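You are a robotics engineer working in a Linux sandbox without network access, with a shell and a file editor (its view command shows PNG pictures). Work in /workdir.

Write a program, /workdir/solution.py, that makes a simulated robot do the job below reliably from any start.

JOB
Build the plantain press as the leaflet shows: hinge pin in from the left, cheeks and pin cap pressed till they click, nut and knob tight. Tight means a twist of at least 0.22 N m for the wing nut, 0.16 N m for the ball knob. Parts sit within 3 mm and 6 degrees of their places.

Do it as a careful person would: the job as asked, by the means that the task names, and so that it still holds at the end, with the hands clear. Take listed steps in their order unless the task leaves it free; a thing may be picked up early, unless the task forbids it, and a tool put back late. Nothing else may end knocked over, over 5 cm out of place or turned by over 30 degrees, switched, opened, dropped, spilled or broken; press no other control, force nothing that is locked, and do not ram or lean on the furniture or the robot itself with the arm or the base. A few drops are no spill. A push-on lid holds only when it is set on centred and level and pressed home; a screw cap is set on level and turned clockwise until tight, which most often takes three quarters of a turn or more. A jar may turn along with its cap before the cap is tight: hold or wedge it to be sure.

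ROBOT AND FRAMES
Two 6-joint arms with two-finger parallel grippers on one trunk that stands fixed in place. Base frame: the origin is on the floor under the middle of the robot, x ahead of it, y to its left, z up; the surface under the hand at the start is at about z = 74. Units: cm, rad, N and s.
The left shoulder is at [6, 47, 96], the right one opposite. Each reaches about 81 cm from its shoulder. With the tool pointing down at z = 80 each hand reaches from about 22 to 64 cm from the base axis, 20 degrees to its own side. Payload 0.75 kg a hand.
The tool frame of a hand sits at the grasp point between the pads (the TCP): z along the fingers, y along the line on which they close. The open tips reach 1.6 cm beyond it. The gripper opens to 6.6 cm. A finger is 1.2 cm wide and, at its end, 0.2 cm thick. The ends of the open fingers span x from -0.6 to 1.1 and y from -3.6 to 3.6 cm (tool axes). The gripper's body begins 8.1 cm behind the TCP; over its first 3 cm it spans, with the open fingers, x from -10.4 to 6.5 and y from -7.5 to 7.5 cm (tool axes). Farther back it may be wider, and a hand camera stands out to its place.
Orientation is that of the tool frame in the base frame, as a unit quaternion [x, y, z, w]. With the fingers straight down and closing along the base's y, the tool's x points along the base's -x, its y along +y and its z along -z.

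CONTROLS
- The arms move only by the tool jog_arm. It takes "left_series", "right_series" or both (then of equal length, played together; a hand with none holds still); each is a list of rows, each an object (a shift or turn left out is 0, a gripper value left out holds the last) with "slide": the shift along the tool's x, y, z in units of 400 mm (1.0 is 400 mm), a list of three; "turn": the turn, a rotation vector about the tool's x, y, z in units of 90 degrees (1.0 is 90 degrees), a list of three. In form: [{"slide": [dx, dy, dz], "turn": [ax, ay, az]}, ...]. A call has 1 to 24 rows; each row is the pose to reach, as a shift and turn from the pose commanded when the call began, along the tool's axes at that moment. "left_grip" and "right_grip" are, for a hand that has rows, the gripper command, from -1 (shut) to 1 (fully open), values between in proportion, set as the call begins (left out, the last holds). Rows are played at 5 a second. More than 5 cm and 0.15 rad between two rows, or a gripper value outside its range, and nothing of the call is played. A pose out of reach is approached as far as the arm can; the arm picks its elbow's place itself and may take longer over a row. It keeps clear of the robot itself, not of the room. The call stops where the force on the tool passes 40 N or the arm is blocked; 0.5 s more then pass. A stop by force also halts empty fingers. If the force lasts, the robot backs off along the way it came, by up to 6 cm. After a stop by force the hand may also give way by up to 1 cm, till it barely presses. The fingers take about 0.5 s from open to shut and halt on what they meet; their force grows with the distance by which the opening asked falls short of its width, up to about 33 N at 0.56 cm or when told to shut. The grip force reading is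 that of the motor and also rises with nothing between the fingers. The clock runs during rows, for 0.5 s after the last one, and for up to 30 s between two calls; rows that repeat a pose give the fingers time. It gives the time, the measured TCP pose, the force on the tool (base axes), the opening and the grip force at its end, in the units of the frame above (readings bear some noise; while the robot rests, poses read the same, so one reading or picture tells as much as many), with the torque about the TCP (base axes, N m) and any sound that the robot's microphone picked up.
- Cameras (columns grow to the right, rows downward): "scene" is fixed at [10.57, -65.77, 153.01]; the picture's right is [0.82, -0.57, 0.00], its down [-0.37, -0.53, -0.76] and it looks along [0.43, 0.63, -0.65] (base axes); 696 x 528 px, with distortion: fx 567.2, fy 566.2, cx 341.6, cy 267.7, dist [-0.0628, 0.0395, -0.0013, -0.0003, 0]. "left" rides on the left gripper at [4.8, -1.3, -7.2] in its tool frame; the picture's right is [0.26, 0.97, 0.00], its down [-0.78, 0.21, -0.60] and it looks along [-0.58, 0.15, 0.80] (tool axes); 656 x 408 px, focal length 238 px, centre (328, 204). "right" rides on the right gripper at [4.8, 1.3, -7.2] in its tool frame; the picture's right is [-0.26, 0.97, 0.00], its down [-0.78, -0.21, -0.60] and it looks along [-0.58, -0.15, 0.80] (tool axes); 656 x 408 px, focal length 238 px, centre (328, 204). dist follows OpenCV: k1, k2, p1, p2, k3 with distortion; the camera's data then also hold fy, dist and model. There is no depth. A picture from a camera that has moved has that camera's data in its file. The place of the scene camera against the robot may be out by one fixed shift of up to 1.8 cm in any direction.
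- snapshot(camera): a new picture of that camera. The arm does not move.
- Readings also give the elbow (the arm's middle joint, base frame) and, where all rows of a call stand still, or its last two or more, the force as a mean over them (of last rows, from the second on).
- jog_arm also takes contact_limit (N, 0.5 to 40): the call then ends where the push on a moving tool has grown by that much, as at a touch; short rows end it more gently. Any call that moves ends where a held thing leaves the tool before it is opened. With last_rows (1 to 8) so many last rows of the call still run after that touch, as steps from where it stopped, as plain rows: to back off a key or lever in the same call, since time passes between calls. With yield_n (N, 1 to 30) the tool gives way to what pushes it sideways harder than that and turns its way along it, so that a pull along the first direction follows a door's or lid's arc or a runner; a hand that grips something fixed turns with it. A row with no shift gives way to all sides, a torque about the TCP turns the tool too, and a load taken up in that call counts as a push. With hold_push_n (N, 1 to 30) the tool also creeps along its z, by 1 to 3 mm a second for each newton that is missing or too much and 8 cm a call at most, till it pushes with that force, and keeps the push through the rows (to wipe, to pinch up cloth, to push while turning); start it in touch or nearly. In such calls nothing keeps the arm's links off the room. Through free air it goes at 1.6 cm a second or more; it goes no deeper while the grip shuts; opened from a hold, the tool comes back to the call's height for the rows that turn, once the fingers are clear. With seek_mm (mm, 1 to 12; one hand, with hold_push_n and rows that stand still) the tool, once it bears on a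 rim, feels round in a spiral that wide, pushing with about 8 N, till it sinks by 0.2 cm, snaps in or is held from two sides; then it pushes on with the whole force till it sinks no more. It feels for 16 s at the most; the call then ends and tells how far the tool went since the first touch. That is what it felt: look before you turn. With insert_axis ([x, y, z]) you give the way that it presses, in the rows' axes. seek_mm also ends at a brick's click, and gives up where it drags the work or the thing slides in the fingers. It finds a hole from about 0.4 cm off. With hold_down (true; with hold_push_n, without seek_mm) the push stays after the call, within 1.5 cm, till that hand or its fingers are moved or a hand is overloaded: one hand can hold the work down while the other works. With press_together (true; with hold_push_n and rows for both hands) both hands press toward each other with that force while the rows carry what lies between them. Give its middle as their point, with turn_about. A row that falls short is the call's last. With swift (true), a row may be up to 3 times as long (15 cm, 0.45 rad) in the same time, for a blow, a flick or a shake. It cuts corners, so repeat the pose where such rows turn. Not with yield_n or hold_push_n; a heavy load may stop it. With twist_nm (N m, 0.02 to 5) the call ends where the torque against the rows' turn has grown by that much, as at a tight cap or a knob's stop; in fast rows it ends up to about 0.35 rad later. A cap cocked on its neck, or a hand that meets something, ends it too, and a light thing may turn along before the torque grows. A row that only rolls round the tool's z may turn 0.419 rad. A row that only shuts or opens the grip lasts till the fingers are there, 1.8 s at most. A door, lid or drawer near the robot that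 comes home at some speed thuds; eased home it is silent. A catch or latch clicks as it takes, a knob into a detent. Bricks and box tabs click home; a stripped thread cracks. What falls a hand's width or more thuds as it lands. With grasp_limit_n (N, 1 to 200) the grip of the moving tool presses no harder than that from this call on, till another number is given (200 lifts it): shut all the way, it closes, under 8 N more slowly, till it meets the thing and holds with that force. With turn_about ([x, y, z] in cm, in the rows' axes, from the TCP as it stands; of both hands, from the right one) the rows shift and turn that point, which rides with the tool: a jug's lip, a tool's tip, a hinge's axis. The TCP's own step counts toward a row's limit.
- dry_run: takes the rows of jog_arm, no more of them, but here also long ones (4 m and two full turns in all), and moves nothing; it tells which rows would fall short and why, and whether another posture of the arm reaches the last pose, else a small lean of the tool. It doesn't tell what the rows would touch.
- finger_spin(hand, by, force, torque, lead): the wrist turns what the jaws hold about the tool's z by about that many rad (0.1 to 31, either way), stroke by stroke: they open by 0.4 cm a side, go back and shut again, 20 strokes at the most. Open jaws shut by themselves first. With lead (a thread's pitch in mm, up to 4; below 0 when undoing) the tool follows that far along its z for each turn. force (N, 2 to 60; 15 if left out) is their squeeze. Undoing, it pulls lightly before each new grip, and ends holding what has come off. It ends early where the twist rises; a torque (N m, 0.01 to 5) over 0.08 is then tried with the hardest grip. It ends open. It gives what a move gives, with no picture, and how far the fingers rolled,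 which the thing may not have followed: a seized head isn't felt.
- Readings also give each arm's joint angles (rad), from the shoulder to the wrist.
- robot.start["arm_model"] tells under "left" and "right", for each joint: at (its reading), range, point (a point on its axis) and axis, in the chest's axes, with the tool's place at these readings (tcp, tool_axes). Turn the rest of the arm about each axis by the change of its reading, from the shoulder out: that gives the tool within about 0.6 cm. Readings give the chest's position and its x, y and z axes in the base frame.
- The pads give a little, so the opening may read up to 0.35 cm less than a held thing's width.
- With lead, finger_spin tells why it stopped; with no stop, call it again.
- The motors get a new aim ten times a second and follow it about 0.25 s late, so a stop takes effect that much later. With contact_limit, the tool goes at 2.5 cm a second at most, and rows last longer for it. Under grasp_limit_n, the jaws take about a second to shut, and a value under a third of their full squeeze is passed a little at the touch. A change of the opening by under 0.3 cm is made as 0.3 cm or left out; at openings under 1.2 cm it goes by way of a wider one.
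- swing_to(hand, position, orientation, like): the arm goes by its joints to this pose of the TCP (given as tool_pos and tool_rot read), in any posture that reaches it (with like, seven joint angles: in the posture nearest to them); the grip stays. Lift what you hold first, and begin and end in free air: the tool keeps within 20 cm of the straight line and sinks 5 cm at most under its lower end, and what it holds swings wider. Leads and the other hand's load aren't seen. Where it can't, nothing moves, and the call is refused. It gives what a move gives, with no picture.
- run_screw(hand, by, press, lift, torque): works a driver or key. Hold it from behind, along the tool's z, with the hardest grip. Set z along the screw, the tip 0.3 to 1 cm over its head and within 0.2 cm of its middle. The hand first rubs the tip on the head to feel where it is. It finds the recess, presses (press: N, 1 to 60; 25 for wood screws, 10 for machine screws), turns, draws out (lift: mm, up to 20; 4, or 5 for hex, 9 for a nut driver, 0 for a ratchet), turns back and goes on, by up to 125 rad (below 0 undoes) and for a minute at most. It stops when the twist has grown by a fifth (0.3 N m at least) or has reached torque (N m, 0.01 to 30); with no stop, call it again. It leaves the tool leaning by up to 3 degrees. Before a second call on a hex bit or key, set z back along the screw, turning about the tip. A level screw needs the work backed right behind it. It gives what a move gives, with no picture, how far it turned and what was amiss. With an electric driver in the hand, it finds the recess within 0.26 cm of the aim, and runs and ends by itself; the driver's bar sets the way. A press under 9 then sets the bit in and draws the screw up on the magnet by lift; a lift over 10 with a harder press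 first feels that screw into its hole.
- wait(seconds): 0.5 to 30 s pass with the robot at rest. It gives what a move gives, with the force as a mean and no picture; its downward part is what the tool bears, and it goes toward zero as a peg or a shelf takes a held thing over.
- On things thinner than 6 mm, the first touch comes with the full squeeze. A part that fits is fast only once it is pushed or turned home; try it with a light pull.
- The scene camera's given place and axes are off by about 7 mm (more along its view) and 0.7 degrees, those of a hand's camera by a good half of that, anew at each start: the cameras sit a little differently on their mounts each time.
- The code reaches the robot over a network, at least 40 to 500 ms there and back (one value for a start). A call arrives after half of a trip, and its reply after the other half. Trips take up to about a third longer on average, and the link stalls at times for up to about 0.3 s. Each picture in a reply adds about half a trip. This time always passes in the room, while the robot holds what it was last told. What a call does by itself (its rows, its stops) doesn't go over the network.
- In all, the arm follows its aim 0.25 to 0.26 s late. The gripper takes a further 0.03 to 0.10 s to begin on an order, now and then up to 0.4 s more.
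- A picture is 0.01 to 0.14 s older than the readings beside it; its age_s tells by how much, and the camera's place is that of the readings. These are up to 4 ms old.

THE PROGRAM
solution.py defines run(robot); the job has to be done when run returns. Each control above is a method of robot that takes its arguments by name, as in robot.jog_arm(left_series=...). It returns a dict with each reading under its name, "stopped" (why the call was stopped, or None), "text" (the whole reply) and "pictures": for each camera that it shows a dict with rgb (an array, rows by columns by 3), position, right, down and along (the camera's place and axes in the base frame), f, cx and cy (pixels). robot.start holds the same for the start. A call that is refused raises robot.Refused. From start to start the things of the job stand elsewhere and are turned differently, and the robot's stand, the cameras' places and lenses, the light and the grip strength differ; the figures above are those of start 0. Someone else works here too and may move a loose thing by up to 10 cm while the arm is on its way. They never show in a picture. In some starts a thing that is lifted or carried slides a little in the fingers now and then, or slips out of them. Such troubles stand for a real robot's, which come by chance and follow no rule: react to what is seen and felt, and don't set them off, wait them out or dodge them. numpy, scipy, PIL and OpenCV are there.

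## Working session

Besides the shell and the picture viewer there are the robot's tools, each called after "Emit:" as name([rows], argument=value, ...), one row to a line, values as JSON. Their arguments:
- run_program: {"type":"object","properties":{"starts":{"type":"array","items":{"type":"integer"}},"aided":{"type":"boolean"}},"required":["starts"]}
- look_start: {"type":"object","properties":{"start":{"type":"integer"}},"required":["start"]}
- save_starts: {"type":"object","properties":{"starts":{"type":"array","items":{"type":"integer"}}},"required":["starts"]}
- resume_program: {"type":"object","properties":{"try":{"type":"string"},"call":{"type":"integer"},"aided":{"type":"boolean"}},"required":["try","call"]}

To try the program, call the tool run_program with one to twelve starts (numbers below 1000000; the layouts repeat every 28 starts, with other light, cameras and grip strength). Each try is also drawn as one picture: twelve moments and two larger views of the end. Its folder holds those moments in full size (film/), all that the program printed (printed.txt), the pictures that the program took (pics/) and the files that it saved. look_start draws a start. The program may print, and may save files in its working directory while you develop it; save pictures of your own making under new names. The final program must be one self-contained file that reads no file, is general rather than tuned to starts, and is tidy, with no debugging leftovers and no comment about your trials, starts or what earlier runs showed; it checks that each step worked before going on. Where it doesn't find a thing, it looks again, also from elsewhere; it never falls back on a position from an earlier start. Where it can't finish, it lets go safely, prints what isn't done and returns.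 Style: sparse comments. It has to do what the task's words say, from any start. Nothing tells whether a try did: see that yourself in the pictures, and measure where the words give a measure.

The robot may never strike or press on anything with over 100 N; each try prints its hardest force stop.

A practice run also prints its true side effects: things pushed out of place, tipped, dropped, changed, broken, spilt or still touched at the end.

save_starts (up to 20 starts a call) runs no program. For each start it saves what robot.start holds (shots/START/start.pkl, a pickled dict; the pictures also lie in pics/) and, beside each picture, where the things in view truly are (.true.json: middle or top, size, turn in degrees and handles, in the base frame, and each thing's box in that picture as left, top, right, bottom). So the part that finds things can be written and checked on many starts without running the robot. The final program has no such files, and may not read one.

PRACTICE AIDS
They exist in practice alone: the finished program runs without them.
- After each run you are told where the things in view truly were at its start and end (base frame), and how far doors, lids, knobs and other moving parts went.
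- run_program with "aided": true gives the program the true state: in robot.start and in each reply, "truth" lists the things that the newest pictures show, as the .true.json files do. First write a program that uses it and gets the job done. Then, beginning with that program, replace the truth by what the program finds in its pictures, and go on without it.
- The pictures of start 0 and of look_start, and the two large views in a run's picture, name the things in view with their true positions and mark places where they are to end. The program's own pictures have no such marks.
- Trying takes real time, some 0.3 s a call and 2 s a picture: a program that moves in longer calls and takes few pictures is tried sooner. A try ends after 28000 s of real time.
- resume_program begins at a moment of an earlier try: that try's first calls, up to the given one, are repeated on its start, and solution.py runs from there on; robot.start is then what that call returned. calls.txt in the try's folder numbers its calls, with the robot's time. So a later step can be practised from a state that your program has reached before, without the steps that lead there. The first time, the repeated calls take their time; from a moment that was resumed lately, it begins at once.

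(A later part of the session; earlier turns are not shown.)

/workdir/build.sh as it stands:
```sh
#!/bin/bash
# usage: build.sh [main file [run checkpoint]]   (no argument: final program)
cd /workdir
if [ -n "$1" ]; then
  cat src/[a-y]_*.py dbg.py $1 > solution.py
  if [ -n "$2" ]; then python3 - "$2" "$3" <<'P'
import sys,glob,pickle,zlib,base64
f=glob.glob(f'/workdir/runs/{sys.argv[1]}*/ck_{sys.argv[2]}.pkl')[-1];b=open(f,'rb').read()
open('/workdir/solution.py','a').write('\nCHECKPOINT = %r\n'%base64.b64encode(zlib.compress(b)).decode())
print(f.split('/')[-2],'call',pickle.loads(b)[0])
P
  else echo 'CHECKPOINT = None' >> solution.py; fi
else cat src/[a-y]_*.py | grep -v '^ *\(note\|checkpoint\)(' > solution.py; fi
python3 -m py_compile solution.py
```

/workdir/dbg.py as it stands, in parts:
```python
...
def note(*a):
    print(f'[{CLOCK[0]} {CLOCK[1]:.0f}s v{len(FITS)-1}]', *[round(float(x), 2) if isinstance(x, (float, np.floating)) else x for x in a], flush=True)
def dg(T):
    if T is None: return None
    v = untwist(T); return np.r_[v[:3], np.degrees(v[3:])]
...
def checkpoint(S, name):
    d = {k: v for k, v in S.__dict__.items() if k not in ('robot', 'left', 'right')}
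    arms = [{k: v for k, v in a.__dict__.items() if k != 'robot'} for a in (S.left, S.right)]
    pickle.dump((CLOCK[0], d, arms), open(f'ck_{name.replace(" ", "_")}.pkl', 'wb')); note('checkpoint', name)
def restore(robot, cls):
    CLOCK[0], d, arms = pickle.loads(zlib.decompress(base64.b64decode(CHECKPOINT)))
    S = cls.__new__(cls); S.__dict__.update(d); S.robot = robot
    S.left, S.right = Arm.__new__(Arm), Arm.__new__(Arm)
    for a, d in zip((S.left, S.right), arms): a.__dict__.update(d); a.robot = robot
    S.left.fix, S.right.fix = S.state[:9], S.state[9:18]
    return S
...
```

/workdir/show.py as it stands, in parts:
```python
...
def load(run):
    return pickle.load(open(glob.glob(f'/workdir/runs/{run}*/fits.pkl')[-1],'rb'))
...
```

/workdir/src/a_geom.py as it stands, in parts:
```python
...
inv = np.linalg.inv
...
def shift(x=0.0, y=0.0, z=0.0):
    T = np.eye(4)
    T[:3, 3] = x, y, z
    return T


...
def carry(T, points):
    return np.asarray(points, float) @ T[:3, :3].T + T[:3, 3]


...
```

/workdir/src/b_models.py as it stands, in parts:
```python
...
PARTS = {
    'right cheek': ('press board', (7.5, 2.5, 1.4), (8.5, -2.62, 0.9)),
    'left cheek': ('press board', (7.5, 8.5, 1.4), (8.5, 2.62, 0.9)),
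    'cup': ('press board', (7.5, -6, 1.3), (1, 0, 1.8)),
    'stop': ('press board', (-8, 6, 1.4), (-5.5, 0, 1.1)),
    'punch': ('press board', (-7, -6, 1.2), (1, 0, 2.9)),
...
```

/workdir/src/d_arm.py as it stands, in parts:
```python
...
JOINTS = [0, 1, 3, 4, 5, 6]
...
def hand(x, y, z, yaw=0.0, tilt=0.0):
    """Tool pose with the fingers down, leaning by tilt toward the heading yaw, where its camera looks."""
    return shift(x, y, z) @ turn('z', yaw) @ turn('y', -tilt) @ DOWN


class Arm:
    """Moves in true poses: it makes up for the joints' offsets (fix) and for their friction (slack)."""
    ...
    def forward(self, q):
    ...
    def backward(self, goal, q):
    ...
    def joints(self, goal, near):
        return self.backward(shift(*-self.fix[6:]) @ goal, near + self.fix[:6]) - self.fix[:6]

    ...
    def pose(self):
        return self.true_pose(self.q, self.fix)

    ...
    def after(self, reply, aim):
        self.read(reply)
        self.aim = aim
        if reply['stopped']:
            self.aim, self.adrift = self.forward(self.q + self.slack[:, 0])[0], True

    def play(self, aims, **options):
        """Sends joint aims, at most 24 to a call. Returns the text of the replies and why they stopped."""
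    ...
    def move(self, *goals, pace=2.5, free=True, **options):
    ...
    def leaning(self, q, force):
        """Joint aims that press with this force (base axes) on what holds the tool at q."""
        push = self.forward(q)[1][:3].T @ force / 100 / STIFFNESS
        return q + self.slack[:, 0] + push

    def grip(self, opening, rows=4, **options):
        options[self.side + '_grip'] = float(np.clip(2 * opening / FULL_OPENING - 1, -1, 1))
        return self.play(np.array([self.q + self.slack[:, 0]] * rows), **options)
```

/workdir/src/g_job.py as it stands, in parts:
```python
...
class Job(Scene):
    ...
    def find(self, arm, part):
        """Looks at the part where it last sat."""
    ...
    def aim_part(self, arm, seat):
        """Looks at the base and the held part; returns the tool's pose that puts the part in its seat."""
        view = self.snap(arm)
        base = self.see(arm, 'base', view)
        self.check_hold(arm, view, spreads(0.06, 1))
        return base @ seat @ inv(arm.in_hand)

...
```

```bash
cd /workdir; cat > k5.py <<'EOF'
import pickle,numpy as np,sys,glob
np.set_printoptions(precision=1,suppress=True,linewidth=190)
L=pickle.load(open(glob.glob(f'runs/{sys.argv[1]}*/log.pkl')[-1],'rb'))
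for l in L:
    if int(sys.argv[2])<=l['call']<=int(sys.argv[3]):
        print(l['call'],len(l['aims']),'moved',(l['q']-l['q0'])*1e3,'lead',(l['aims'][max(-2,-len(l['aims']))]-l['q'])*1e3,'c',l['slack'][:,0]*1e3,'w',l['slack'][:,1]*1e3)
EOF
python3 k5.py 014 52 86
```

```text
53 13 moved [ -23.  -179.1  -81.   -80.9  248.1  109.5] lead [  6.8 -31.2   1.9  -2.5  -8.    7.2] c [ -1.3 -14.8  10.4   0.  -14.   -0.7] w [ 5.1  9.9 14.6  2.9  7.3  5.1]
55 1 moved [-1.9  0.5 -0.8  2.5 -3.8  0.4] lead [  0.5 -15.3  11.1  -2.5 -10.1  -1.1] c [ -1.3 -14.8  10.4   0.  -14.   -0.7] w [ 5.1  9.9 14.6  2.9  7.3  5.1]
57 29 moved [-630.7  267.  -568.5 -341.7  264.6 -461. ] lead [ -1.3 -15.3  23.   -7.9 -20.5   2.5] c [ -1.3 -14.8  10.4   0.  -14.   -0.7] w [ 5.1  9.9 14.6  2.9  7.3  5.1]
59 7 moved [  0.3  26.9  56.3  -8.6 -87.9   5.6] lead [  7.2  -7.1  29.    0.  -28.9   6.6] c [ -1.3 -14.8  10.4   0.  -14.   -0.7] w [ 5.1  9.9 14.6  2.9  7.3  5.1]
61 9 moved [  4.7  34.9  41.8   6.5 -80.1   4.7] lead [  5.2  -3.8  23.   -2.  -29.8   4.2] c [  1.6 -16.8  14.    2.4 -20.9   0.6] w [ 5.3  9.8 14.6  2.5  7.3  5.9]
62 4 moved [ -2.4   3.  -19.8  -4.3  -4.8  -4.8] lead [ -3.7  -4.9  10.6  -0.1 -25.9  -3.4] c [  0.7 -15.   10.9   2.4 -21.8  -0.4] w [ 5.2  9.9 14.5  2.5  7.4  5.5]
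63 4 moved [-0.3 -1.4 20.   2.9  5.4  0.7] lead [  6.9 -11.   21.1   0.  -15.4   7.1] c [  1.1 -15.   17.5   2.4 -20.5   0.8] w [5.  9.9 9.4 2.5 7.2 4.4]
64 4 moved [  0.    1.8 -10.8   0.4  -9.4  -0.1] lead [  7.1  -5.3  12.5  -3.3 -20.6   8.1] c [  1.1 -15.   15.9   2.4 -21.5   1.3] w [5.  9.9 8.4 2.5 6.5 4.8]
65 4 moved [ 2.1  1.   7.9 -4.  14.4  3.6] lead [  5.6 -18.9  21.8  -0.8 -21.5   5.2] c [  1.4 -15.   17.4   1.2 -19.6   1.7] w [5.2 9.9 7.3 2.8 5.3 5.1]
67 5 moved [-0.1 -1.2  1.3  1.7 -2.5 -0.8] lead [  1.2 -13.8  15.4  -0.3 -19.3   2.1] c [  1.1 -15.   16.7   1.4 -21.8   1.4] w [5.  9.9 6.8 2.7 3.7 4.9]
68 15 moved [ -1.1 -59.8 -74.    8.4 144.7  -2. ] lead [  2.3 -36.4   7.   -2.5 -14.7  -5.7] c [  1.1 -15.   16.7   1.4 -21.8   1.4] w [5.  9.9 6.8 2.7 3.7 4.9]
71 27 moved [ 705.3  -64.5  145.6 -106.6  -40.3  771.1] lead [  9.   -6.3  18.9   4.3 -16.2   7. ] c [  1.1 -15.   16.7   1.4 -21.8   1.4] w [5.  9.9 6.8 2.7 3.7 4.9]
73 7 moved [  0.4  12.1  49.6   5.  -57.8  13.7] lead [ 12.1  -2.2  13.8   7.1 -14.2  11. ] c [  3.6 -16.1  12.6   6.5 -13.5   2.1] w [5.1 9.9 6.7 2.7 3.4 4.9]
75 5 moved [  1.6  11.3   6.   -4.9 -18.8  11.9] lead [ 13.1   0.3  13.9   2.4 -15.9   5.9] c [  5.4 -14.    9.8   5.4 -12.1   4.2] w [ 5.2 10.   6.6  2.   3.4  5. ]
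77 4 moved [ 3.9  1.6 -0.1 -0.   6.  -0.4] lead [ 10.8   2.4  -1.    2.1 -20.6  -2.9] c [  6.4 -12.3   8.8   5.1 -12.3   2.9] w [ 5.3 10.1  6.5  2.2  3.4  4.9]
78 4 moved [-2.   5.9 -3.8  1.7 -1.5 -6.5] lead [  2.   -1.9   0.5   0.5 -20.6   3. ] c [  6.1 -10.9   7.5   5.1 -12.3   2.5] w [ 5.2 10.4  7.3  2.2  3.4  5.2]
79 4 moved [ -0.5  -1.6   2.5  -1.2 -13.6   2.9] lead [ 13.  -21.3   8.7   1.6  -9.1  11. ] c [  6.6 -11.3   7.6   5.1 -14.    4.1] w [ 4.9 10.3  7.3  2.2  3.7  4.2]
80 4 moved [ 2.3  0.8 -2.1 -4.4 11.   5.5] lead [ 11.3  -8.6   0.3   5.3 -10.8   6.7] c [  6.9 -11.1   7.6   4.7 -11.5   4.9] w [ 5.1 10.2  7.3  2.4  3.1  4.6]
81 7 moved [ -1.2   8.9   9.    3.3 -20.1  -0.4] lead [  2.7  -0.3  12.2   6.3 -13.7   1.9] c [  6.8 -11.1   7.6   5.5 -12.4   4.2] w [ 5.  10.2  7.3  2.1  2.4  4.3]
83 6 moved [ 2.3  8.6  3.1 -5.3 -9.2  4. ] lead [ 10.2  -2.   14.3   7.6 -15.7   7.7] c [  6.8 -11.1   7.6   5.5 -12.4   4.2] w [ 5.  10.2  7.3  2.1  2.4  4.3]
85 6 moved [-2.7  7.6 -1.8  4.7 -5.4 -2.2] lead [  1.4   1.7   9.5   8.5 -19.2  -0.2] c [  6.8 -11.1   7.6   5.5 -12.4   4.2] w [ 5.  10.2  7.3  2.1  2.4  4.3]
```

```bash
cd /workdir; cat > m2.py <<'EOF'
def main(robot):
    S=restore(robot,Job);arm=S.left;seat=shift(*PARTS['right cheek'][2])
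    def err(goal):return dg(inv(goal@arm.in_hand)@arm.pose@arm.in_hand)
    arm.slack[:,1]=np.array([5.5,13,8,3,3,5])*1e-3
    for off in ((0,.1),(0,-.15),(0,.2),(0,-.3),(.15,0),(-.2,0),(.3,0)):
        goal=S.aim_part(arm,seat)
        arm.move(shift(*off,2.2)@goal,pace=.4);arm.move(shift(*off,1.8)@goal,pace=.2);e0=err(goal)
        arm.move(shift(*off,1.0)@goal,pace=.2,free=False);note(off,e0[:3],err(goal)[:3],arm.force)
        arm.move(shift(*off,2.6)@goal,pace=.4,free=False)
    goal=S.aim_part(arm,seat)
    arm.move(shift(z=2.2)@goal,pace=.4);arm.move(shift(z=1.8)@goal,pace=.2)
    arm.move(shift(z=0.1)@goal,pace=.2,free=False);note(err(goal),arm.force)
    q=arm.q.copy()
    for F in (5,10,15,20,25,30,35,40,45):
        text,st=arm.play([arm.leaning(q,np.array([0,0,-F]))]*3);note(F,err(goal),arm.force,arm.width)
        if st or 'click' in text:break
    goal=S.aim_part(arm,seat);note(err(goal))
    arm.grip(3)
    arm.move(shift(z=5)@arm.pose,pace=1)
    arm.held=None;S.sits['right cheek']='base',seat;S.find(arm,'right cheek');checkpoint(S,'c1')
EOF
./build.sh m2.py 014 brought
```

```text
014_start0 call 75
```

Emit:
resume_program(try="014_start0", call=75)

```text
start 0: the program ran to its end; ended at 216 s after 52 calls; force stops 0; side effects: none; picture: runs/017_start0/film.png
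truly, at the start (base frame, cm): press base middle [58.1, 11.1, 75.2], turned -87.0 degrees; lever stop middle [44.3, 41.8, 77.7], turned -89.0 degrees; cup mould middle [60.1, 30.2, 76.6], turned -89.0 degrees; punch middle [45.6, 29.9, 78.8], turned -89.0 degrees; press lever middle [48.5, -17.2, 78.1], turned -92.0 degrees; hinge pin middle [51.8, 38.9, 76.8], turned 1.0 degrees; thick washer middle [41.1, -8.4, 76.3], turned -92.0 degrees; hinge cheek middle [59.8, 44.7, 79.4], turned -89.0 degrees; hinge cheek middle [59.9, 38.7, 79.4], turned -89.0 degrees; pin cap middle [41.3, -1.9, 76.2], turned -2.0 degrees; wing nut middle [49.3, -3.7, 76.3], turned -92.0 degrees; ball knob middle [56.7, -5.4, 77.7], turned -92.0 degrees; press board middle [52.5, 36.0, 75.4], turned -89.0 degrees; lever board middle [49.1, -9.7, 75.4], turned -92.0 degrees
truly, at the end (base frame, cm): press base middle [32.1, 10.7, 75.2], turned -86.0 degrees; lever stop middle [44.3, 41.8, 77.7], turned -89.0 degrees; cup mould middle [60.1, 30.2, 76.6], turned -89.0 degrees; punch middle [45.6, 29.9, 78.8], turned -89.0 degrees; press lever middle [48.5, -17.2, 78.1], turned -92.0 degrees; thick washer middle [41.1, -8.4, 76.3], turned -92.0 degrees; hinge cheek middle [59.8, 44.7, 79.4], turned -89.0 degrees; hinge cheek middle [40.7, 8.6, 79.0], turned -86.0 degrees; pin cap middle [41.3, -1.9, 76.2], turned -2.0 degrees; wing nut middle [49.3, -3.7, 76.3], turned -92.0 degrees; ball knob middle [56.7, -5.4, 77.7], turned -92.0 degrees; lever board middle [49.1, -9.7, 75.4], turned -92.0 degrees; press board middle [52.4, 36.0, 75.4], turned -89.0 degrees
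[76 0s v0] hold 1.0 1.39 [ 0.    0.    0.    0.   -0.   -0.03]
[79 132s v0] (0, 0.1) [-0.1   0.17  1.6 ] [-0.02  0.06  0.94] [-1.4  1.1 -3.4]
[81 135s v1] hold 1.0 1.39 [ 0.01 -0.01 -0.01 -0.15 -0.11 -0.13]
[84 142s v1] (0, -0.15) [-0.12 -0.14  1.76] [-0.02 -0.06  0.97] [-0.7  0.9 -1.4]
[86 144s v2] hold 1.0 1.39 [ 0.03  0.02  0.    0.16 -0.23  0.09]
[89 151s v2] (0, 0.2) [0.09 0.35 1.74] [0.24 0.31 1.49] [-3.1  2.8  3.3]
[91 153s v3] hold 1.0 1.39 [-0.04  0.04 -0.01  0.33  0.63 -0.22]
[94 160s v3] (0, -0.3) [-0.18 -0.15  1.73] [-0.03 -0.18  1.47] [-3.2  3.3  5.1]
[96 162s v4] hold 1.0 1.39 [-0.03  0.02 -0.02  0.09  0.63 -0.19]
[99 169s v4] (0.15, 0) [-0.    0.    1.84] [ 0.14 -0.01  0.92] [ 1.9 -0.4 -2.6]
[101 172s v5] hold 0.97 1.39 [-0.05 -0.03  0.01 -0.2   0.11  0.33]
[104 178s v5] (-0.2, 0) [-0.18 -0.13  1.67] [-0.06 -0.1   1.47] [-0.8  1.2  2.6]
[106 181s v6] hold 1.0 1.39 [-0.03  0.01 -0.01  0.01  0.61 -0.23]
[109 188s v6] (0.3, 0) [0.35 0.05 1.84] [ 0.12 -0.02  1.09] [-0.4  1.2 -1.6]
[111 190s v7] hold 0.96 1.39 [-0.07 -0.01  0.01  0.03  0.43  0.26]
[114 198s v7] [ 0.07  0.03  0.18  0.14 -0.02 -0.15] [-1.1  1.2 -1.6]
[115 199s v7] 5 [ 0.07  0.01  0.17  0.01 -0.02 -0.04] [-0.04  0.53 -0.27] 1.39
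[116 201s v7] 10 [ 0.08  0.01  0.14 -0.11  0.09  0.07] [ 0.47 -0.71  5.94] 1.39
[117 202s v7] 15 [ 0.08  0.03  0.14 -0.11  0.09  0.07] [ 0.76 -0.36  8.54] 1.39
[118 204s v7] 20 [ 0.1   0.04  0.14 -0.1   0.08 -0.05] [ 1.24 -0.43 13.77] 1.39
[119 205s v7] ROBOT jog_arm ['heard: snap']
[119 205s v7] 25 [ 0.13  0.04  0.06 -0.12  0.09  0.18] [ 4.85 -3.76 17.09] 1.39
[120 206s v7] 30 [ 0.13  0.03  0.06 -0.23  0.09  0.17] [ 2.97 -1.86 20.36] 1.39
[121 208s v7] 35 [ 0.13  0.05  0.06 -0.12  0.09  0.18] [ 4.92 -3.69 24.8 ] 1.39
[122 209s v7] 40 [ 0.06  0.05 -0.18 -0.24  0.42  0.29] [ 6.47 -4.87 24.96] 1.39
[123 211s v7] 45 [-0.16  0.07 -0.74 -0.1   0.77  0.07] [ 8.31 -7.92 25.17] 1.36
[124 211s v8] hold 0.24 1.36 [ 0.08 -0.04  0.03 -1.21  1.94  1.58]
[124 211s v8] [-0.19  0.03 -0.79  0.01  0.83  0.09]
[127 216s v9] find right cheek 0.87 [0.01 0.01 0.   0.05 0.04 0.18]
[127 216s v9] checkpoint c1
```

```bash
cd /workdir
cat > m3.py <<'EOF'
def main(robot):
    arm=Arm(robot,'left');rng=np.random.default_rng(0);out=[]
    g=hand(40,9,86,0,8)
    arm.move(g)
    q=arm.joints(g,arm.q);T=arm.forward(q)[0]
    r=robot.swing_to(hand='left',position=T[:3,3].tolist(),orientation=Rotation.from_matrix(T[:3,:3]).as_quat().tolist());arm.after(r,T)
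    w=np.array([5.5,14,10,3.5,3.5,6])*1e-3;c=np.array([0,-21,-9,0,0,0])*1e-3
    alt=lambda a,n:np.repeat(np.array(a)*(-1)**np.arange(len(a)),n)
    P=dict(ff=None,ffslow=None,p1=alt([2.5,2.5,2.2,2.2,1.9,1.9,1.6,1.6,1.3,1.3,1,1,.6],1),p2=alt([1.4,1.3,1.2,1.1,1,.9,.8,.6],2),p3=alt([1.8,1.8,1.7,1.6,1.5,1.4,1.3,1.2,1.1,1,.9,.8,.6],1))
    for name,p in P.items():
        E=[];X=[]
        for k in range(14):
            goal=shift(*rng.uniform(-.3,.3,3))@g;q=arm.joints(goal,arm.q);q0=arm.q.copy()
            if p is None:
                way=np.clip((q-q0)/8e-4,-1,1);n=3 if name=='ff' else 8
                a0=arm.backward(arm.aim,arm.q);first=q0+c+way*w
                aims=([a0+(first-a0)*s for s in (.4,.7,.9)] if n>3 else [])+[q0+(q-q0)*s+c+way*w for s in np.arange(1,n+1)/n]+[q+c+way*w]*2+[q+c+.3*way*w]
            else: aims=[q+c+s*w for s in np.r_[p,0]]
            arm.play(np.array(aims));E.append((arm.q-q)*1e3);X.append((arm.pose-goal)[:3,3]*10)
        note(name,'mean',np.mean(E,0),'std',np.std(E,0),'mm',np.std(X,0))
EOF
./build.sh m3.py
```

```text
(no output)
```

Emit:
run_program(starts=[0])

```text
start 0: the program ran to its end; ended at 257 s after 72 calls; force stops 0; side effects: none; picture: runs/018_start0/film.png
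truly, at the start (base frame, cm): press base middle [58.1, 11.1, 75.2], turned -87.0 degrees; lever stop middle [44.3, 41.8, 77.7], turned -89.0 degrees; cup mould middle [60.1, 30.2, 76.6], turned -89.0 degrees; punch middle [45.6, 29.9, 78.8], turned -89.0 degrees; press lever middle [48.5, -17.2, 78.1], turned -92.0 degrees; hinge pin middle [51.8, 38.9, 76.8], turned 1.0 degrees; thick washer middle [41.1, -8.4, 76.3], turned -92.0 degrees; hinge cheek middle [59.8, 44.7, 79.4], turned -89.0 degrees; hinge cheek middle [59.9, 38.7, 79.4], turned -89.0 degrees; pin cap middle [41.3, -1.9, 76.2], turned -2.0 degrees; wing nut middle [49.3, -3.7, 76.3], turned -92.0 degrees; ball knob middle [56.7, -5.4, 77.7], turned -92.0 degrees; press board middle [52.5, 36.0, 75.4], turned -89.0 degrees; lever board middle [49.1, -9.7, 75.4], turned -92.0 degrees
truly, at the end (base frame, cm): press base middle [58.1, 11.1, 75.2], turned -87.0 degrees; lever stop middle [44.3, 41.8, 77.7], turned -89.0 degrees; cup mould middle [60.1, 30.2, 76.6], turned -89.0 degrees; punch middle [45.6, 29.9, 78.8], turned -89.0 degrees; press lever middle [48.5, -17.2, 78.1], turned -92.0 degrees; hinge pin middle [51.8, 38.9, 76.8], turned 1.0 degrees; thick washer middle [41.1, -8.4, 76.3], turned -92.0 degrees; hinge cheek middle [59.8, 44.7, 79.4], turned -89.0 degrees; hinge cheek middle [59.9, 38.7, 79.4], turned -89.0 degrees; pin cap middle [41.3, -1.9, 76.2], turned -2.0 degrees; wing nut middle [49.3, -3.7, 76.3], turned -92.0 degrees; ball knob middle [56.7, -5.4, 77.7], turned -92.0 degrees; lever board middle [49.1, -9.7, 75.4], turned -92.0 degrees; press board middle [52.5, 36.0, 75.4], turned -89.0 degrees
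[16 33s v-1] ff mean [-0.26  1.23 -0.01  0.49  0.02 -0.14] std [1.35 1.65 3.7  3.36 4.67 2.58] mm [1.01 0.82 0.81]
[30 84s v-1] ffslow mean [-0.18  1.38 -0.97  0.73  0.37  1.21] std [1.35 1.86 3.08 2.69 4.31 3.  ] mm [0.66 0.65 0.95]
[44 148s v-1] p1 mean [-0.48 -3.31  1.71  2.21  0.48 -0.55] std [0.82 2.22 3.95 1.67 3.28 1.82] mm [0.77 1.2  1.2 ]
[58 207s v-1] p2 mean [-0.51 -0.45  2.66  0.6  -2.88 -0.78] std [1.79 3.82 5.22 1.81 4.35 1.88] mm [1.12 0.93 1.44]
[72 257s v-1] p3 mean [0.17 1.01 1.03 2.09 3.25 0.05] std [1.89 2.46 3.3  1.69 3.37 2.33] mm [0.99 0.77 1.41]
```

```bash
cd /workdir; cat > m3.py <<'EOF'
def main(robot):
    arm=Arm(robot,'left');rng=np.random.default_rng(0);out=[]
    g=hand(40,9,86,0,8)
    arm.move(g)
    q=arm.joints(g,arm.q);T=arm.forward(q)[0]
    r=robot.swing_to(hand='left',position=T[:3,3].tolist(),orientation=Rotation.from_matrix(T[:3,:3]).as_quat().tolist());arm.after(r,T)
    raw=lambda:np.array(robot.last['left_joint angles'])[JOINTS]
    for k in range(6):
        arm.play(np.array([q+s*.04 for s in (.5,1,1,.8,.6,.4,.2,.1,0,0,0)]));note('same',(q-raw())*1e3,(q-arm.q)*1e3)
    for k in range(1,25):
        a=q-k*1e-3
        arm.play(np.array([a,a]));note('ramp',(a-raw())*1e3,(a-arm.q)*1e3)
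EOF
./build.sh m3.py
```

```text
(no output)
```

Emit:
run_program(starts=[0])

```text
start 0: the program ran to its end; ended at 51 s after 32 calls; force stops 0; side effects: none; picture: runs/019_start0/film.png
truly, at the start (base frame, cm): press base middle [58.1, 11.1, 75.2], turned -87.0 degrees; lever stop middle [44.3, 41.8, 77.7], turned -89.0 degrees; cup mould middle [60.1, 30.2, 76.6], turned -89.0 degrees; punch middle [45.6, 29.9, 78.8], turned -89.0 degrees; press lever middle [48.5, -17.2, 78.1], turned -92.0 degrees; hinge pin middle [51.8, 38.9, 76.8], turned 1.0 degrees; thick washer middle [41.1, -8.4, 76.3], turned -92.0 degrees; hinge cheek middle [59.8, 44.7, 79.4], turned -89.0 degrees; hinge cheek middle [59.9, 38.7, 79.4], turned -89.0 degrees; pin cap middle [41.3, -1.9, 76.2], turned -2.0 degrees; wing nut middle [49.3, -3.7, 76.3], turned -92.0 degrees; ball knob middle [56.7, -5.4, 77.7], turned -92.0 degrees; press board middle [52.5, 36.0, 75.4], turned -89.0 degrees; lever board middle [49.1, -9.7, 75.4], turned -92.0 degrees
truly, at the end (base frame, cm): press base middle [58.1, 11.1, 75.2], turned -87.0 degrees; lever stop middle [44.3, 41.8, 77.7], turned -89.0 degrees; cup mould middle [60.1, 30.2, 76.6], turned -89.0 degrees; punch middle [45.6, 29.9, 78.8], turned -89.0 degrees; press lever middle [48.5, -17.2, 78.1], turned -92.0 degrees; hinge pin middle [51.8, 38.9, 76.8], turned 1.0 degrees; thick washer middle [41.1, -8.4, 76.3], turned -92.0 degrees; hinge cheek middle [59.8, 44.7, 79.4], turned -89.0 degrees; hinge cheek middle [59.9, 38.7, 79.4], turned -89.0 degrees; pin cap middle [41.3, -1.9, 76.2], turned -2.0 degrees; wing nut middle [49.3, -3.7, 76.3], turned -92.0 degrees; ball knob middle [56.7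, -5.4, 77.7], turned -92.0 degrees; lever board middle [49.1, -9.7, 75.4], turned -92.0 degrees; press board middle [52.5, 36.0, 75.4], turned -89.0 degrees
7   -8.38  -8.05] [ -7.   -36.55 -11.51   0.18  -6.66  -7.7 ]
[10 25s v-1] ramp [ -4.23 -35.72  -9.61  -3.7   -5.38  -6.05] [ -4.05 -36.67  -9.67  -3.38  -4.9   -3.54]
[11 26s v-1] ramp [ -5.23 -34.72 -10.61  -0.7   -4.38  -5.05] [ -5.22 -35.04 -11.86  -0.37  -2.1   -4.67]
[12 27s v-1] ramp [ -6.23 -34.72 -11.61   0.3   -5.38  -8.05] [ -6.55 -34.87 -12.94   0.45  -3.15  -8.76]
[13 28s v-1] ramp [ -7.23 -35.72 -11.61   0.3   -3.38  -7.05] [ -7.4  -36.23  -9.95   2.81  -5.27  -8.87]
[14 30s v-1] ramp [ -8.23 -36.72 -12.61   1.3   -6.38  -8.05] [ -8.11 -36.73 -10.75   1.75  -6.93  -9.47]
[15 31s v-1] ramp [ -5.23 -31.72 -13.61  -2.7   -1.38  -6.05] [ -6.08 -32.27 -13.75  -2.7   -0.6   -6.1 ]
[16 32s v-1] ramp [ -6.23 -32.72 -12.61  -3.7   -2.38  -7.05] [ -6.45 -33.63 -12.99  -3.84  -2.92  -6.26]
[17 33s v-1] ramp [ -7.23 -32.72 -13.61  -1.7   -0.38  -6.05] [ -6.88 -32.32 -15.    -2.24   1.74  -6.12]
[18 34s v-1] ramp [ -7.23 -33.72 -14.61  -2.7   -1.38  -7.05] [ -7.03 -32.75 -15.93  -3.34   0.21  -6.15]
[19 36s v-1] ramp [ -4.23 -32.72 -15.61  -1.7    1.62  -6.05] [ -4.55 -32.39 -16.1   -2.45   1.41  -4.53]
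[20 37s v-1] ramp [ -5.23 -31.72 -16.61  -2.7    1.62  -7.05] [ -5.85 -31.53 -16.79  -1.28   2.21  -6.79]
[21 38s v-1] ramp [ -6.23 -32.72 -15.61  -3.7   -4.38  -7.05] [ -6.7  -32.07 -17.01  -1.5   -4.4   -7.59]
[22 39s v-1] ramp [ -5.23 -31.72 -16.61  -2.7   -3.38  -8.05] [ -6.45 -31.91 -18.28  -1.58  -0.48  -8.  ]
[23 40s v-1] ramp [ -6.23 -32.72 -15.61  -3.7   -4.38  -9.05] [ -7.25 -33.28 -16.77  -2.76  -3.57  -8.46]
[24 42s v-1] ramp [ -7.23 -33.72 -16.61  -3.7   -3.38  -1.05] [ -7.66 -33.65 -17.65  -2.37  -3.56  -1.49]
[25 43s v-1] ramp [ -7.23 -33.72 -10.61  -2.7   -4.38   1.95] [ -6.31 -33.39 -10.93  -2.89  -4.79   0.19]
[26 44s v-1] ramp [ -8.23 -32.72 -11.61  -1.7   -2.38   0.95] [ -6.85 -32.34 -12.39  -3.25  -1.6    1.21]
[27 45s v-1] ramp [ -7.23 -33.72 -11.61  -2.7   -6.38  -0.05] [ -7.85 -32.91 -13.09  -2.94  -4.92  -0.19]
[28 46s v-1] ramp [ -8.23 -32.72 -12.61  -1.7   -2.38  -1.05] [ -8.09 -33.11 -13.06  -3.26  -2.06  -0.87]
[29 48s v-1] ramp [ -7.23 -33.72 -13.61  -2.7   -3.38  -1.05] [ -6.35 -34.   -13.16  -4.63  -3.71   1.14]
[30 49s v-1] ramp [ -6.23 -31.72 -12.61  -2.7   -1.38  -2.05] [ -6.93 -30.82 -14.97  -2.79   1.58  -0.91]
[31 50s v-1] ramp [ -6.23 -32.72 -13.61  -3.7   -5.38  -1.05] [ -4.66 -32.21 -14.3   -3.21  -4.77  -0.47]
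[32 51s v-1] ramp [ -7.23 -33.72 -14.61  -0.7   -4.38  -2.05] [ -5.76 -32.96 -14.78  -1.97  -2.3   -0.73]
```

```bash
cd /workdir; head -8 runs/019_start0/printed.txt; python3 - <<'EOF'
import pickle,numpy as np
np.set_printoptions(precision=1,suppress=True,linewidth=190)
L=pickle.load(open('runs/019_start0/log.pkl','rb'))
R=np.array([l['raw']['left_joint angles'] for l in L[6:]])[:,[0,1,3,4,5,6]]*1e3
print((R-R[0]).T)
EOF
```

```text
[3 8s v-1] same [ -5.23 -35.72 -12.61  -2.7   -3.38  -6.05] [ -4.22 -35.09 -12.41  -5.08  -3.27  -4.29]
[4 10s v-1] same [ -9.23 -35.72 -11.61   0.3   -7.38  -7.05] [ -7.76 -36.06 -12.45   0.86  -6.11  -6.42]
[5 14s v-1] same [ -4.23 -33.72 -14.61  -4.7   -1.38  -4.05] [ -3.61 -34.51 -16.07  -4.91  -0.15  -4.08]
[6 16s v-1] same [ -4.23 -33.72 -11.61   0.3   -5.38   0.95] [ -4.27 -33.86 -11.74   0.98  -5.6    1.14]
[7 20s v-1] same [ -4.23 -33.72 -16.61  -2.7   -5.38  -7.05] [ -4.29 -33.19 -19.34  -2.09  -1.51  -6.08]
[8 22s v-1] same [ -7.23 -37.72 -12.61   0.3   -5.38  -7.05] [ -7.74 -38.44 -12.6    2.38  -5.32  -9.28]
[9 24s v-1] ramp [ -6.23 -36.72  -8.61  -0.7   -8.38  -8.05] [ -7.   -36.55 -11.51   0.18  -6.66  -7.7 ]
[10 25s v-1] ramp [ -4.23 -35.72  -9.61  -3.7   -5.38  -6.05] [ -4.05 -36.67  -9.67  -3.38  -4.9   -3.54]
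[[  0.  -2.  -5.  -5.  -5.  -5.  -5.  -9.  -9.  -9. -10. -14. -14. -14. -16. -16. -16. -17. -17. -19. -19. -21. -23. -24. -24.]
 [  0.  -2.  -4.  -6.  -7.  -7.  -7. -13. -13. -14. -14. -16. -18. -18. -20. -20. -20. -21. -23. -23. -25. -25. -28. -28. -28.]
 [  0.  -5.  -5.  -5.  -5.  -6.  -6.  -6.  -8.  -8.  -8.  -8.  -8. -10. -10. -12. -12. -19. -19. -20. -20. -20. -22. -22. -22.]
 [  0.   0.   2.  -2.  -4.  -5.  -7.  -4.  -4.  -7.  -7.  -9.  -9.  -9. -11. -11. -12. -14. -16. -16. -18. -18. -19. -19. -23.]
 [  0.   2.  -2.  -4.  -4.  -7.  -5. -11. -11. -14. -14. -18. -19. -14. -16. -16. -18. -18. -21. -18. -23. -23. -26. -23. -25.]
 [  0.   0.  -3.  -5.  -3.  -5.  -5.  -8.  -8. -10. -10. -12. -12. -13. -13. -13. -22. -26. -26. -26. -26. -27. -27. -29. -29.]]
```

```bash
cd /workdir; cat > m3.py <<'EOF'
def main(robot):
    arm=Arm(robot,'left');rng=np.random.default_rng(0);out=[]
    g=hand(40,9,86,0,8)
    arm.move(g)
    q=arm.joints(g,arm.q);T=arm.forward(q)[0]
    r=robot.swing_to(hand='left',position=T[:3,3].tolist(),orientation=Rotation.from_matrix(T[:3,:3]).as_quat().tolist());arm.after(r,T)
    w=np.array([5.5,13,7,2,2.5,5])*1e-3;c=np.array([0,-21,-8,0,-1,0])*1e-3
    arm.slack[:,0]=c;arm.slack[:,1]=w
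    tip=np.array([0,0,5.])
    def nudge(goal,use,n=3):
        T,J=arm.forward(arm.q);Jp=J[:3]+np.cross(J[3:].T,T[:3,:3]@tip).T
        d=np.zeros(6);d[use]=np.linalg.lstsq(Jp[:,use],goal-carry(T,tip),rcond=None)[0]
        way=np.where(abs(d)>8e-4,np.sign(d),0);q0=arm.q.copy()
        arm.play(np.array([q0+c+way*w*min(1,2*s)+d*s for s in np.arange(1,n+1)/n]+[q0+c+d+way*w]+[q0+c+d+.3*way*w]))
        return np.r_[(carry(arm.pose,tip)-goal)*10,(arm.q-q0-d)*1e3]
    E=[[] for _ in range(4)]
    for k in range(16):
        arm.move(shift(*rng.uniform(-.5,.5,3))@g,pace=.5,free=False);goal=carry(arm.pose,tip)+rng.uniform(-.15,.15,3)
        E[0].append(nudge(goal,[1,3,4]));E[1].append(nudge(goal,[1,3,4]))
        E[2].append(nudge(carry(arm.pose,tip)-[0,0,.4],[1,3,4],4))
    for e in E[:3]:note('mean',np.mean(e,0),'\n    std',np.std(e,0))
EOF
./build.sh m3.py
```

```text
(no output)
```

Emit:
run_program(starts=[0])

```text
start 0: the program ran to its end; ended at 126 s after 66 calls; force stops 0; side effects: none; picture: runs/020_start0/film.png
truly, at the start (base frame, cm): press base middle [58.1, 11.1, 75.2], turned -87.0 degrees; lever stop middle [44.3, 41.8, 77.7], turned -89.0 degrees; cup mould middle [60.1, 30.2, 76.6], turned -89.0 degrees; punch middle [45.6, 29.9, 78.8], turned -89.0 degrees; press lever middle [48.5, -17.2, 78.1], turned -92.0 degrees; hinge pin middle [51.8, 38.9, 76.8], turned 1.0 degrees; thick washer middle [41.1, -8.4, 76.3], turned -92.0 degrees; hinge cheek middle [59.8, 44.7, 79.4], turned -89.0 degrees; hinge cheek middle [59.9, 38.7, 79.4], turned -89.0 degrees; pin cap middle [41.3, -1.9, 76.2], turned -2.0 degrees; wing nut middle [49.3, -3.7, 76.3], turned -92.0 degrees; ball knob middle [56.7, -5.4, 77.7], turned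 -92.0 degrees; press board middle [52.5, 36.0, 75.4], turned -89.0 degrees; lever board middle [49.1, -9.7, 75.4], turned -92.0 degrees
truly, at the end (base frame, cm): press base middle [58.1, 11.1, 75.2], turned -87.0 degrees; lever stop middle [44.3, 41.8, 77.7], turned -89.0 degrees; cup mould middle [60.1, 30.2, 76.6], turned -89.0 degrees; punch middle [45.6, 29.9, 78.8], turned -89.0 degrees; press lever middle [48.5, -17.2, 78.1], turned -92.0 degrees; hinge pin middle [51.8, 38.9, 76.8], turned 1.0 degrees; thick washer middle [41.1, -8.4, 76.3], turned -92.0 degrees; hinge cheek middle [59.8, 44.7, 79.4], turned -89.0 degrees; hinge cheek middle [59.9, 38.7, 79.4], turned -89.0 degrees; pin cap middle [41.3, -1.9, 76.2], turned -2.0 degrees; wing nut middle [49.3, -3.7, 76.3], turned -92.0 degrees; ball knob middle [56.7, -5.4, 77.7], turned -92.0 degrees; lever board middle [49.1, -9.7, 75.4], turned -92.0 degrees; press board middle [52.5, 36.0, 75.4], turned -89.0 degrees
[66 126s v-1] mean [-0.19  0.16 -0.35  0.1   0.81 -0.27  0.03  0.91  0.12] 
    std [0.58 0.45 0.53 0.42 1.31 1.32 2.43 2.59 1.42]
[66 126s v-1] mean [ 0.05 -0.21 -0.15 -0.12 -0.3   1.15  0.57 -2.33  0.03] 
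    std [0.55 0.7  0.43 0.48 0.94 1.56 1.74 3.47 1.13]
[66 126s v-1] mean [-0.18 -0.33  0.43  0.28 -0.88 -0.    0.92 -0.12  0.41] 
    std [0.69 0.59 0.82 0.48 1.7  1.57 1.41 3.07 1.24]
```

```bash
cd /workdir; cat > m2.py <<'EOF'
def main(robot):
    S=restore(robot,Job);arm=S.left;seat=shift(*PARTS['right cheek'][2])
    def err(goal):return dg(inv(goal@arm.in_hand)@arm.pose@arm.in_hand)
    arm.slack[:,1]=np.array([5.5,13,7,2,2.5,5])*1e-3
    def spiral(goal,force,radius):
        tip=arm.in_hand[:3,3];T,J=arm.forward(arm.q+arm.fix[:6]);Jp=J[:3]+np.cross(J[3:].T,T[:3,:3]@tip).T
        e=carry(goal,tip)-carry(arm.pose,tip);e[2]=0
        a0=arm.leaning(arm.q,np.array([0,0,-force]));a0[1]+=arm.slack[1,1]+.004;aims=[]
        for s in np.arange(1,23)/22:
            d=np.zeros(6);d[[1,3,4]]=np.linalg.solve(Jp[:,[1,3,4]],e+radius*(.25+.75*s)*np.array([np.cos(s*6*np.pi),np.sin(s*6*np.pi),0]))
            aims.append(a0+d)
        arm.play(aims+[a0])
    for how in ('spiral','seek'):
      for off in ((0,.2),(-.15,-.2),(.3,0),(.2,.15))[:4 if how=='spiral' else 2]:
        goal=S.aim_part(arm,seat)
        arm.move(shift(*off,2.2)@goal,pace=.4);arm.move(shift(*off,1.85)@goal,pace=.2)
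        arm.move(shift(*off,1.2)@goal,pace=.2,free=False);e0=err(goal)
        if how=='spiral':spiral(goal,2,.5)
        else:
            arm.play([arm.backward(arm.aim,arm.q)]*2,hold_push_n=6,seek_mm=4,insert_axis=(-arm.aim[2,:3]).tolist());arm.adrift=True
        note(how,off,e0[:3],err(goal)[:3],arm.force)
        arm.move(shift(z=3)@goal,pace=.4,free=arm.adrift)
EOF
./build.sh m2.py 014 brought
```

```text
014_start0 call 75
```

Emit:
resume_program(try="014_start0", call=75)

```text
start 0: the program ran to its end; ended at 239 s after 36 calls; force stops 0; side effects: press cheek1 is still touched; picture: runs/021_start0/film.png
truly, at the start (base frame, cm): press base middle [58.1, 11.1, 75.2], turned -87.0 degrees; lever stop middle [44.3, 41.8, 77.7], turned -89.0 degrees; cup mould middle [60.1, 30.2, 76.6], turned -89.0 degrees; punch middle [45.6, 29.9, 78.8], turned -89.0 degrees; press lever middle [48.5, -17.2, 78.1], turned -92.0 degrees; hinge pin middle [51.8, 38.9, 76.8], turned 1.0 degrees; thick washer middle [41.1, -8.4, 76.3], turned -92.0 degrees; hinge cheek middle [59.8, 44.7, 79.4], turned -89.0 degrees; hinge cheek middle [59.9, 38.7, 79.4], turned -89.0 degrees; pin cap middle [41.3, -1.9, 76.2], turned -2.0 degrees; wing nut middle [49.3, -3.7, 76.3], turned -92.0 degrees; ball knob middle [56.7, -5.4, 77.7], turned -92.0 degrees; press board middle [52.5, 36.0, 75.4], turned -89.0 degrees; lever board middle [49.1, -9.7, 75.4], turned -92.0 degrees
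truly, at the end (base frame, cm): press base middle [32.1, 10.6, 75.2], turned -86.0 degrees; lever stop middle [44.3, 41.8, 77.7], turned -89.0 degrees; cup mould middle [60.1, 30.2, 76.6], turned -89.0 degrees; punch middle [45.6, 29.9, 78.8], turned -89.0 degrees; press lever middle [48.5, -17.2, 78.1], turned -92.0 degrees; hinge pin middle [51.8, 38.9, 76.8], turned 1.0 degrees; thick washer middle [41.1, -8.4, 76.3], turned -92.0 degrees; hinge cheek middle [59.8, 44.7, 79.4], turned -89.0 degrees; hinge cheek middle [42.3, 9.1, 81.2], turned -88.0 degrees; pin cap middle [41.3, -1.9, 76.2], turned -2.0 degrees; wing nut middle [49.3, -3.7, 76.3], turned -92.0 degrees; ball knob middle [56.7, -5.4, 77.7], turned -92.0 degrees; lever board middle [49.1, -9.7, 75.4], turned -92.0 degrees; press board middle [52.4, 36.0, 75.4], turned -89.0 degrees
[76 0s v0] hold 1.0 1.39 [ 0.01 -0.   -0.   -0.04 -0.   -0.  ]
[80 138s v0] spiral (0, 0.2) [-0.08  0.12  1.43] [-0.24  0.05  0.74] [-2.1  2.3 -1.3]
[82 141s v1] hold 0.94 1.39 [ 0.09 -0.01  0.02 -0.02 -1.26  0.54]
[86 153s v1] spiral (-0.15, -0.2) [-0.04 -0.21  1.55] [-0.22 -0.05  0.94] [-2.5  2.7 -0.8]
[88 156s v2] hold 0.93 1.39 [ 0.02  0.01  0.02  0.11 -0.42  0.13]
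[92 168s v2] spiral (0.3, 0) [ 0.33 -0.04  1.48] [ 0.06 -0.15  1.39] [-2.7  0.5  7.6]
[94 170s v3] hold 0.88 1.39 [ 0.05  0.04  0.09  0.53 -1.53  0.13]
[98 182s v3] spiral (0.2, 0.15) [ 0.27 -0.    1.53] [ 0.11 -0.11  1.48] [ 0.2 -1.6  7.1]
[100 185s v4] hold 0.95 1.39 [ 0.03  0.03  0.08  0.36 -0.96  0.09]
[104 209s v4] ROBOT jog_arm ['the left tool went since the first touch: [-0.97, 0.0, -0.53]']
[104 209s v4] seek (0, 0.2) [0.14 0.01 1.59] [-0.76 -0.01  1.05] [-0.22  0.44  6.81]
[106 212s v5] hold 0.79 1.39 [ 0.03 -0.07  0.06 -1.44  0.53  1.6 ]
[110 236s v5] ROBOT jog_arm ['the left tool went since the first touch: [0.75, 0.37, -0.28]']
[110 236s v5] seek (-0.15, -0.2) [-0.06 -0.29  1.67] [ 0.7  -0.13  1.42] [-1.06 -0.35  6.79]
```

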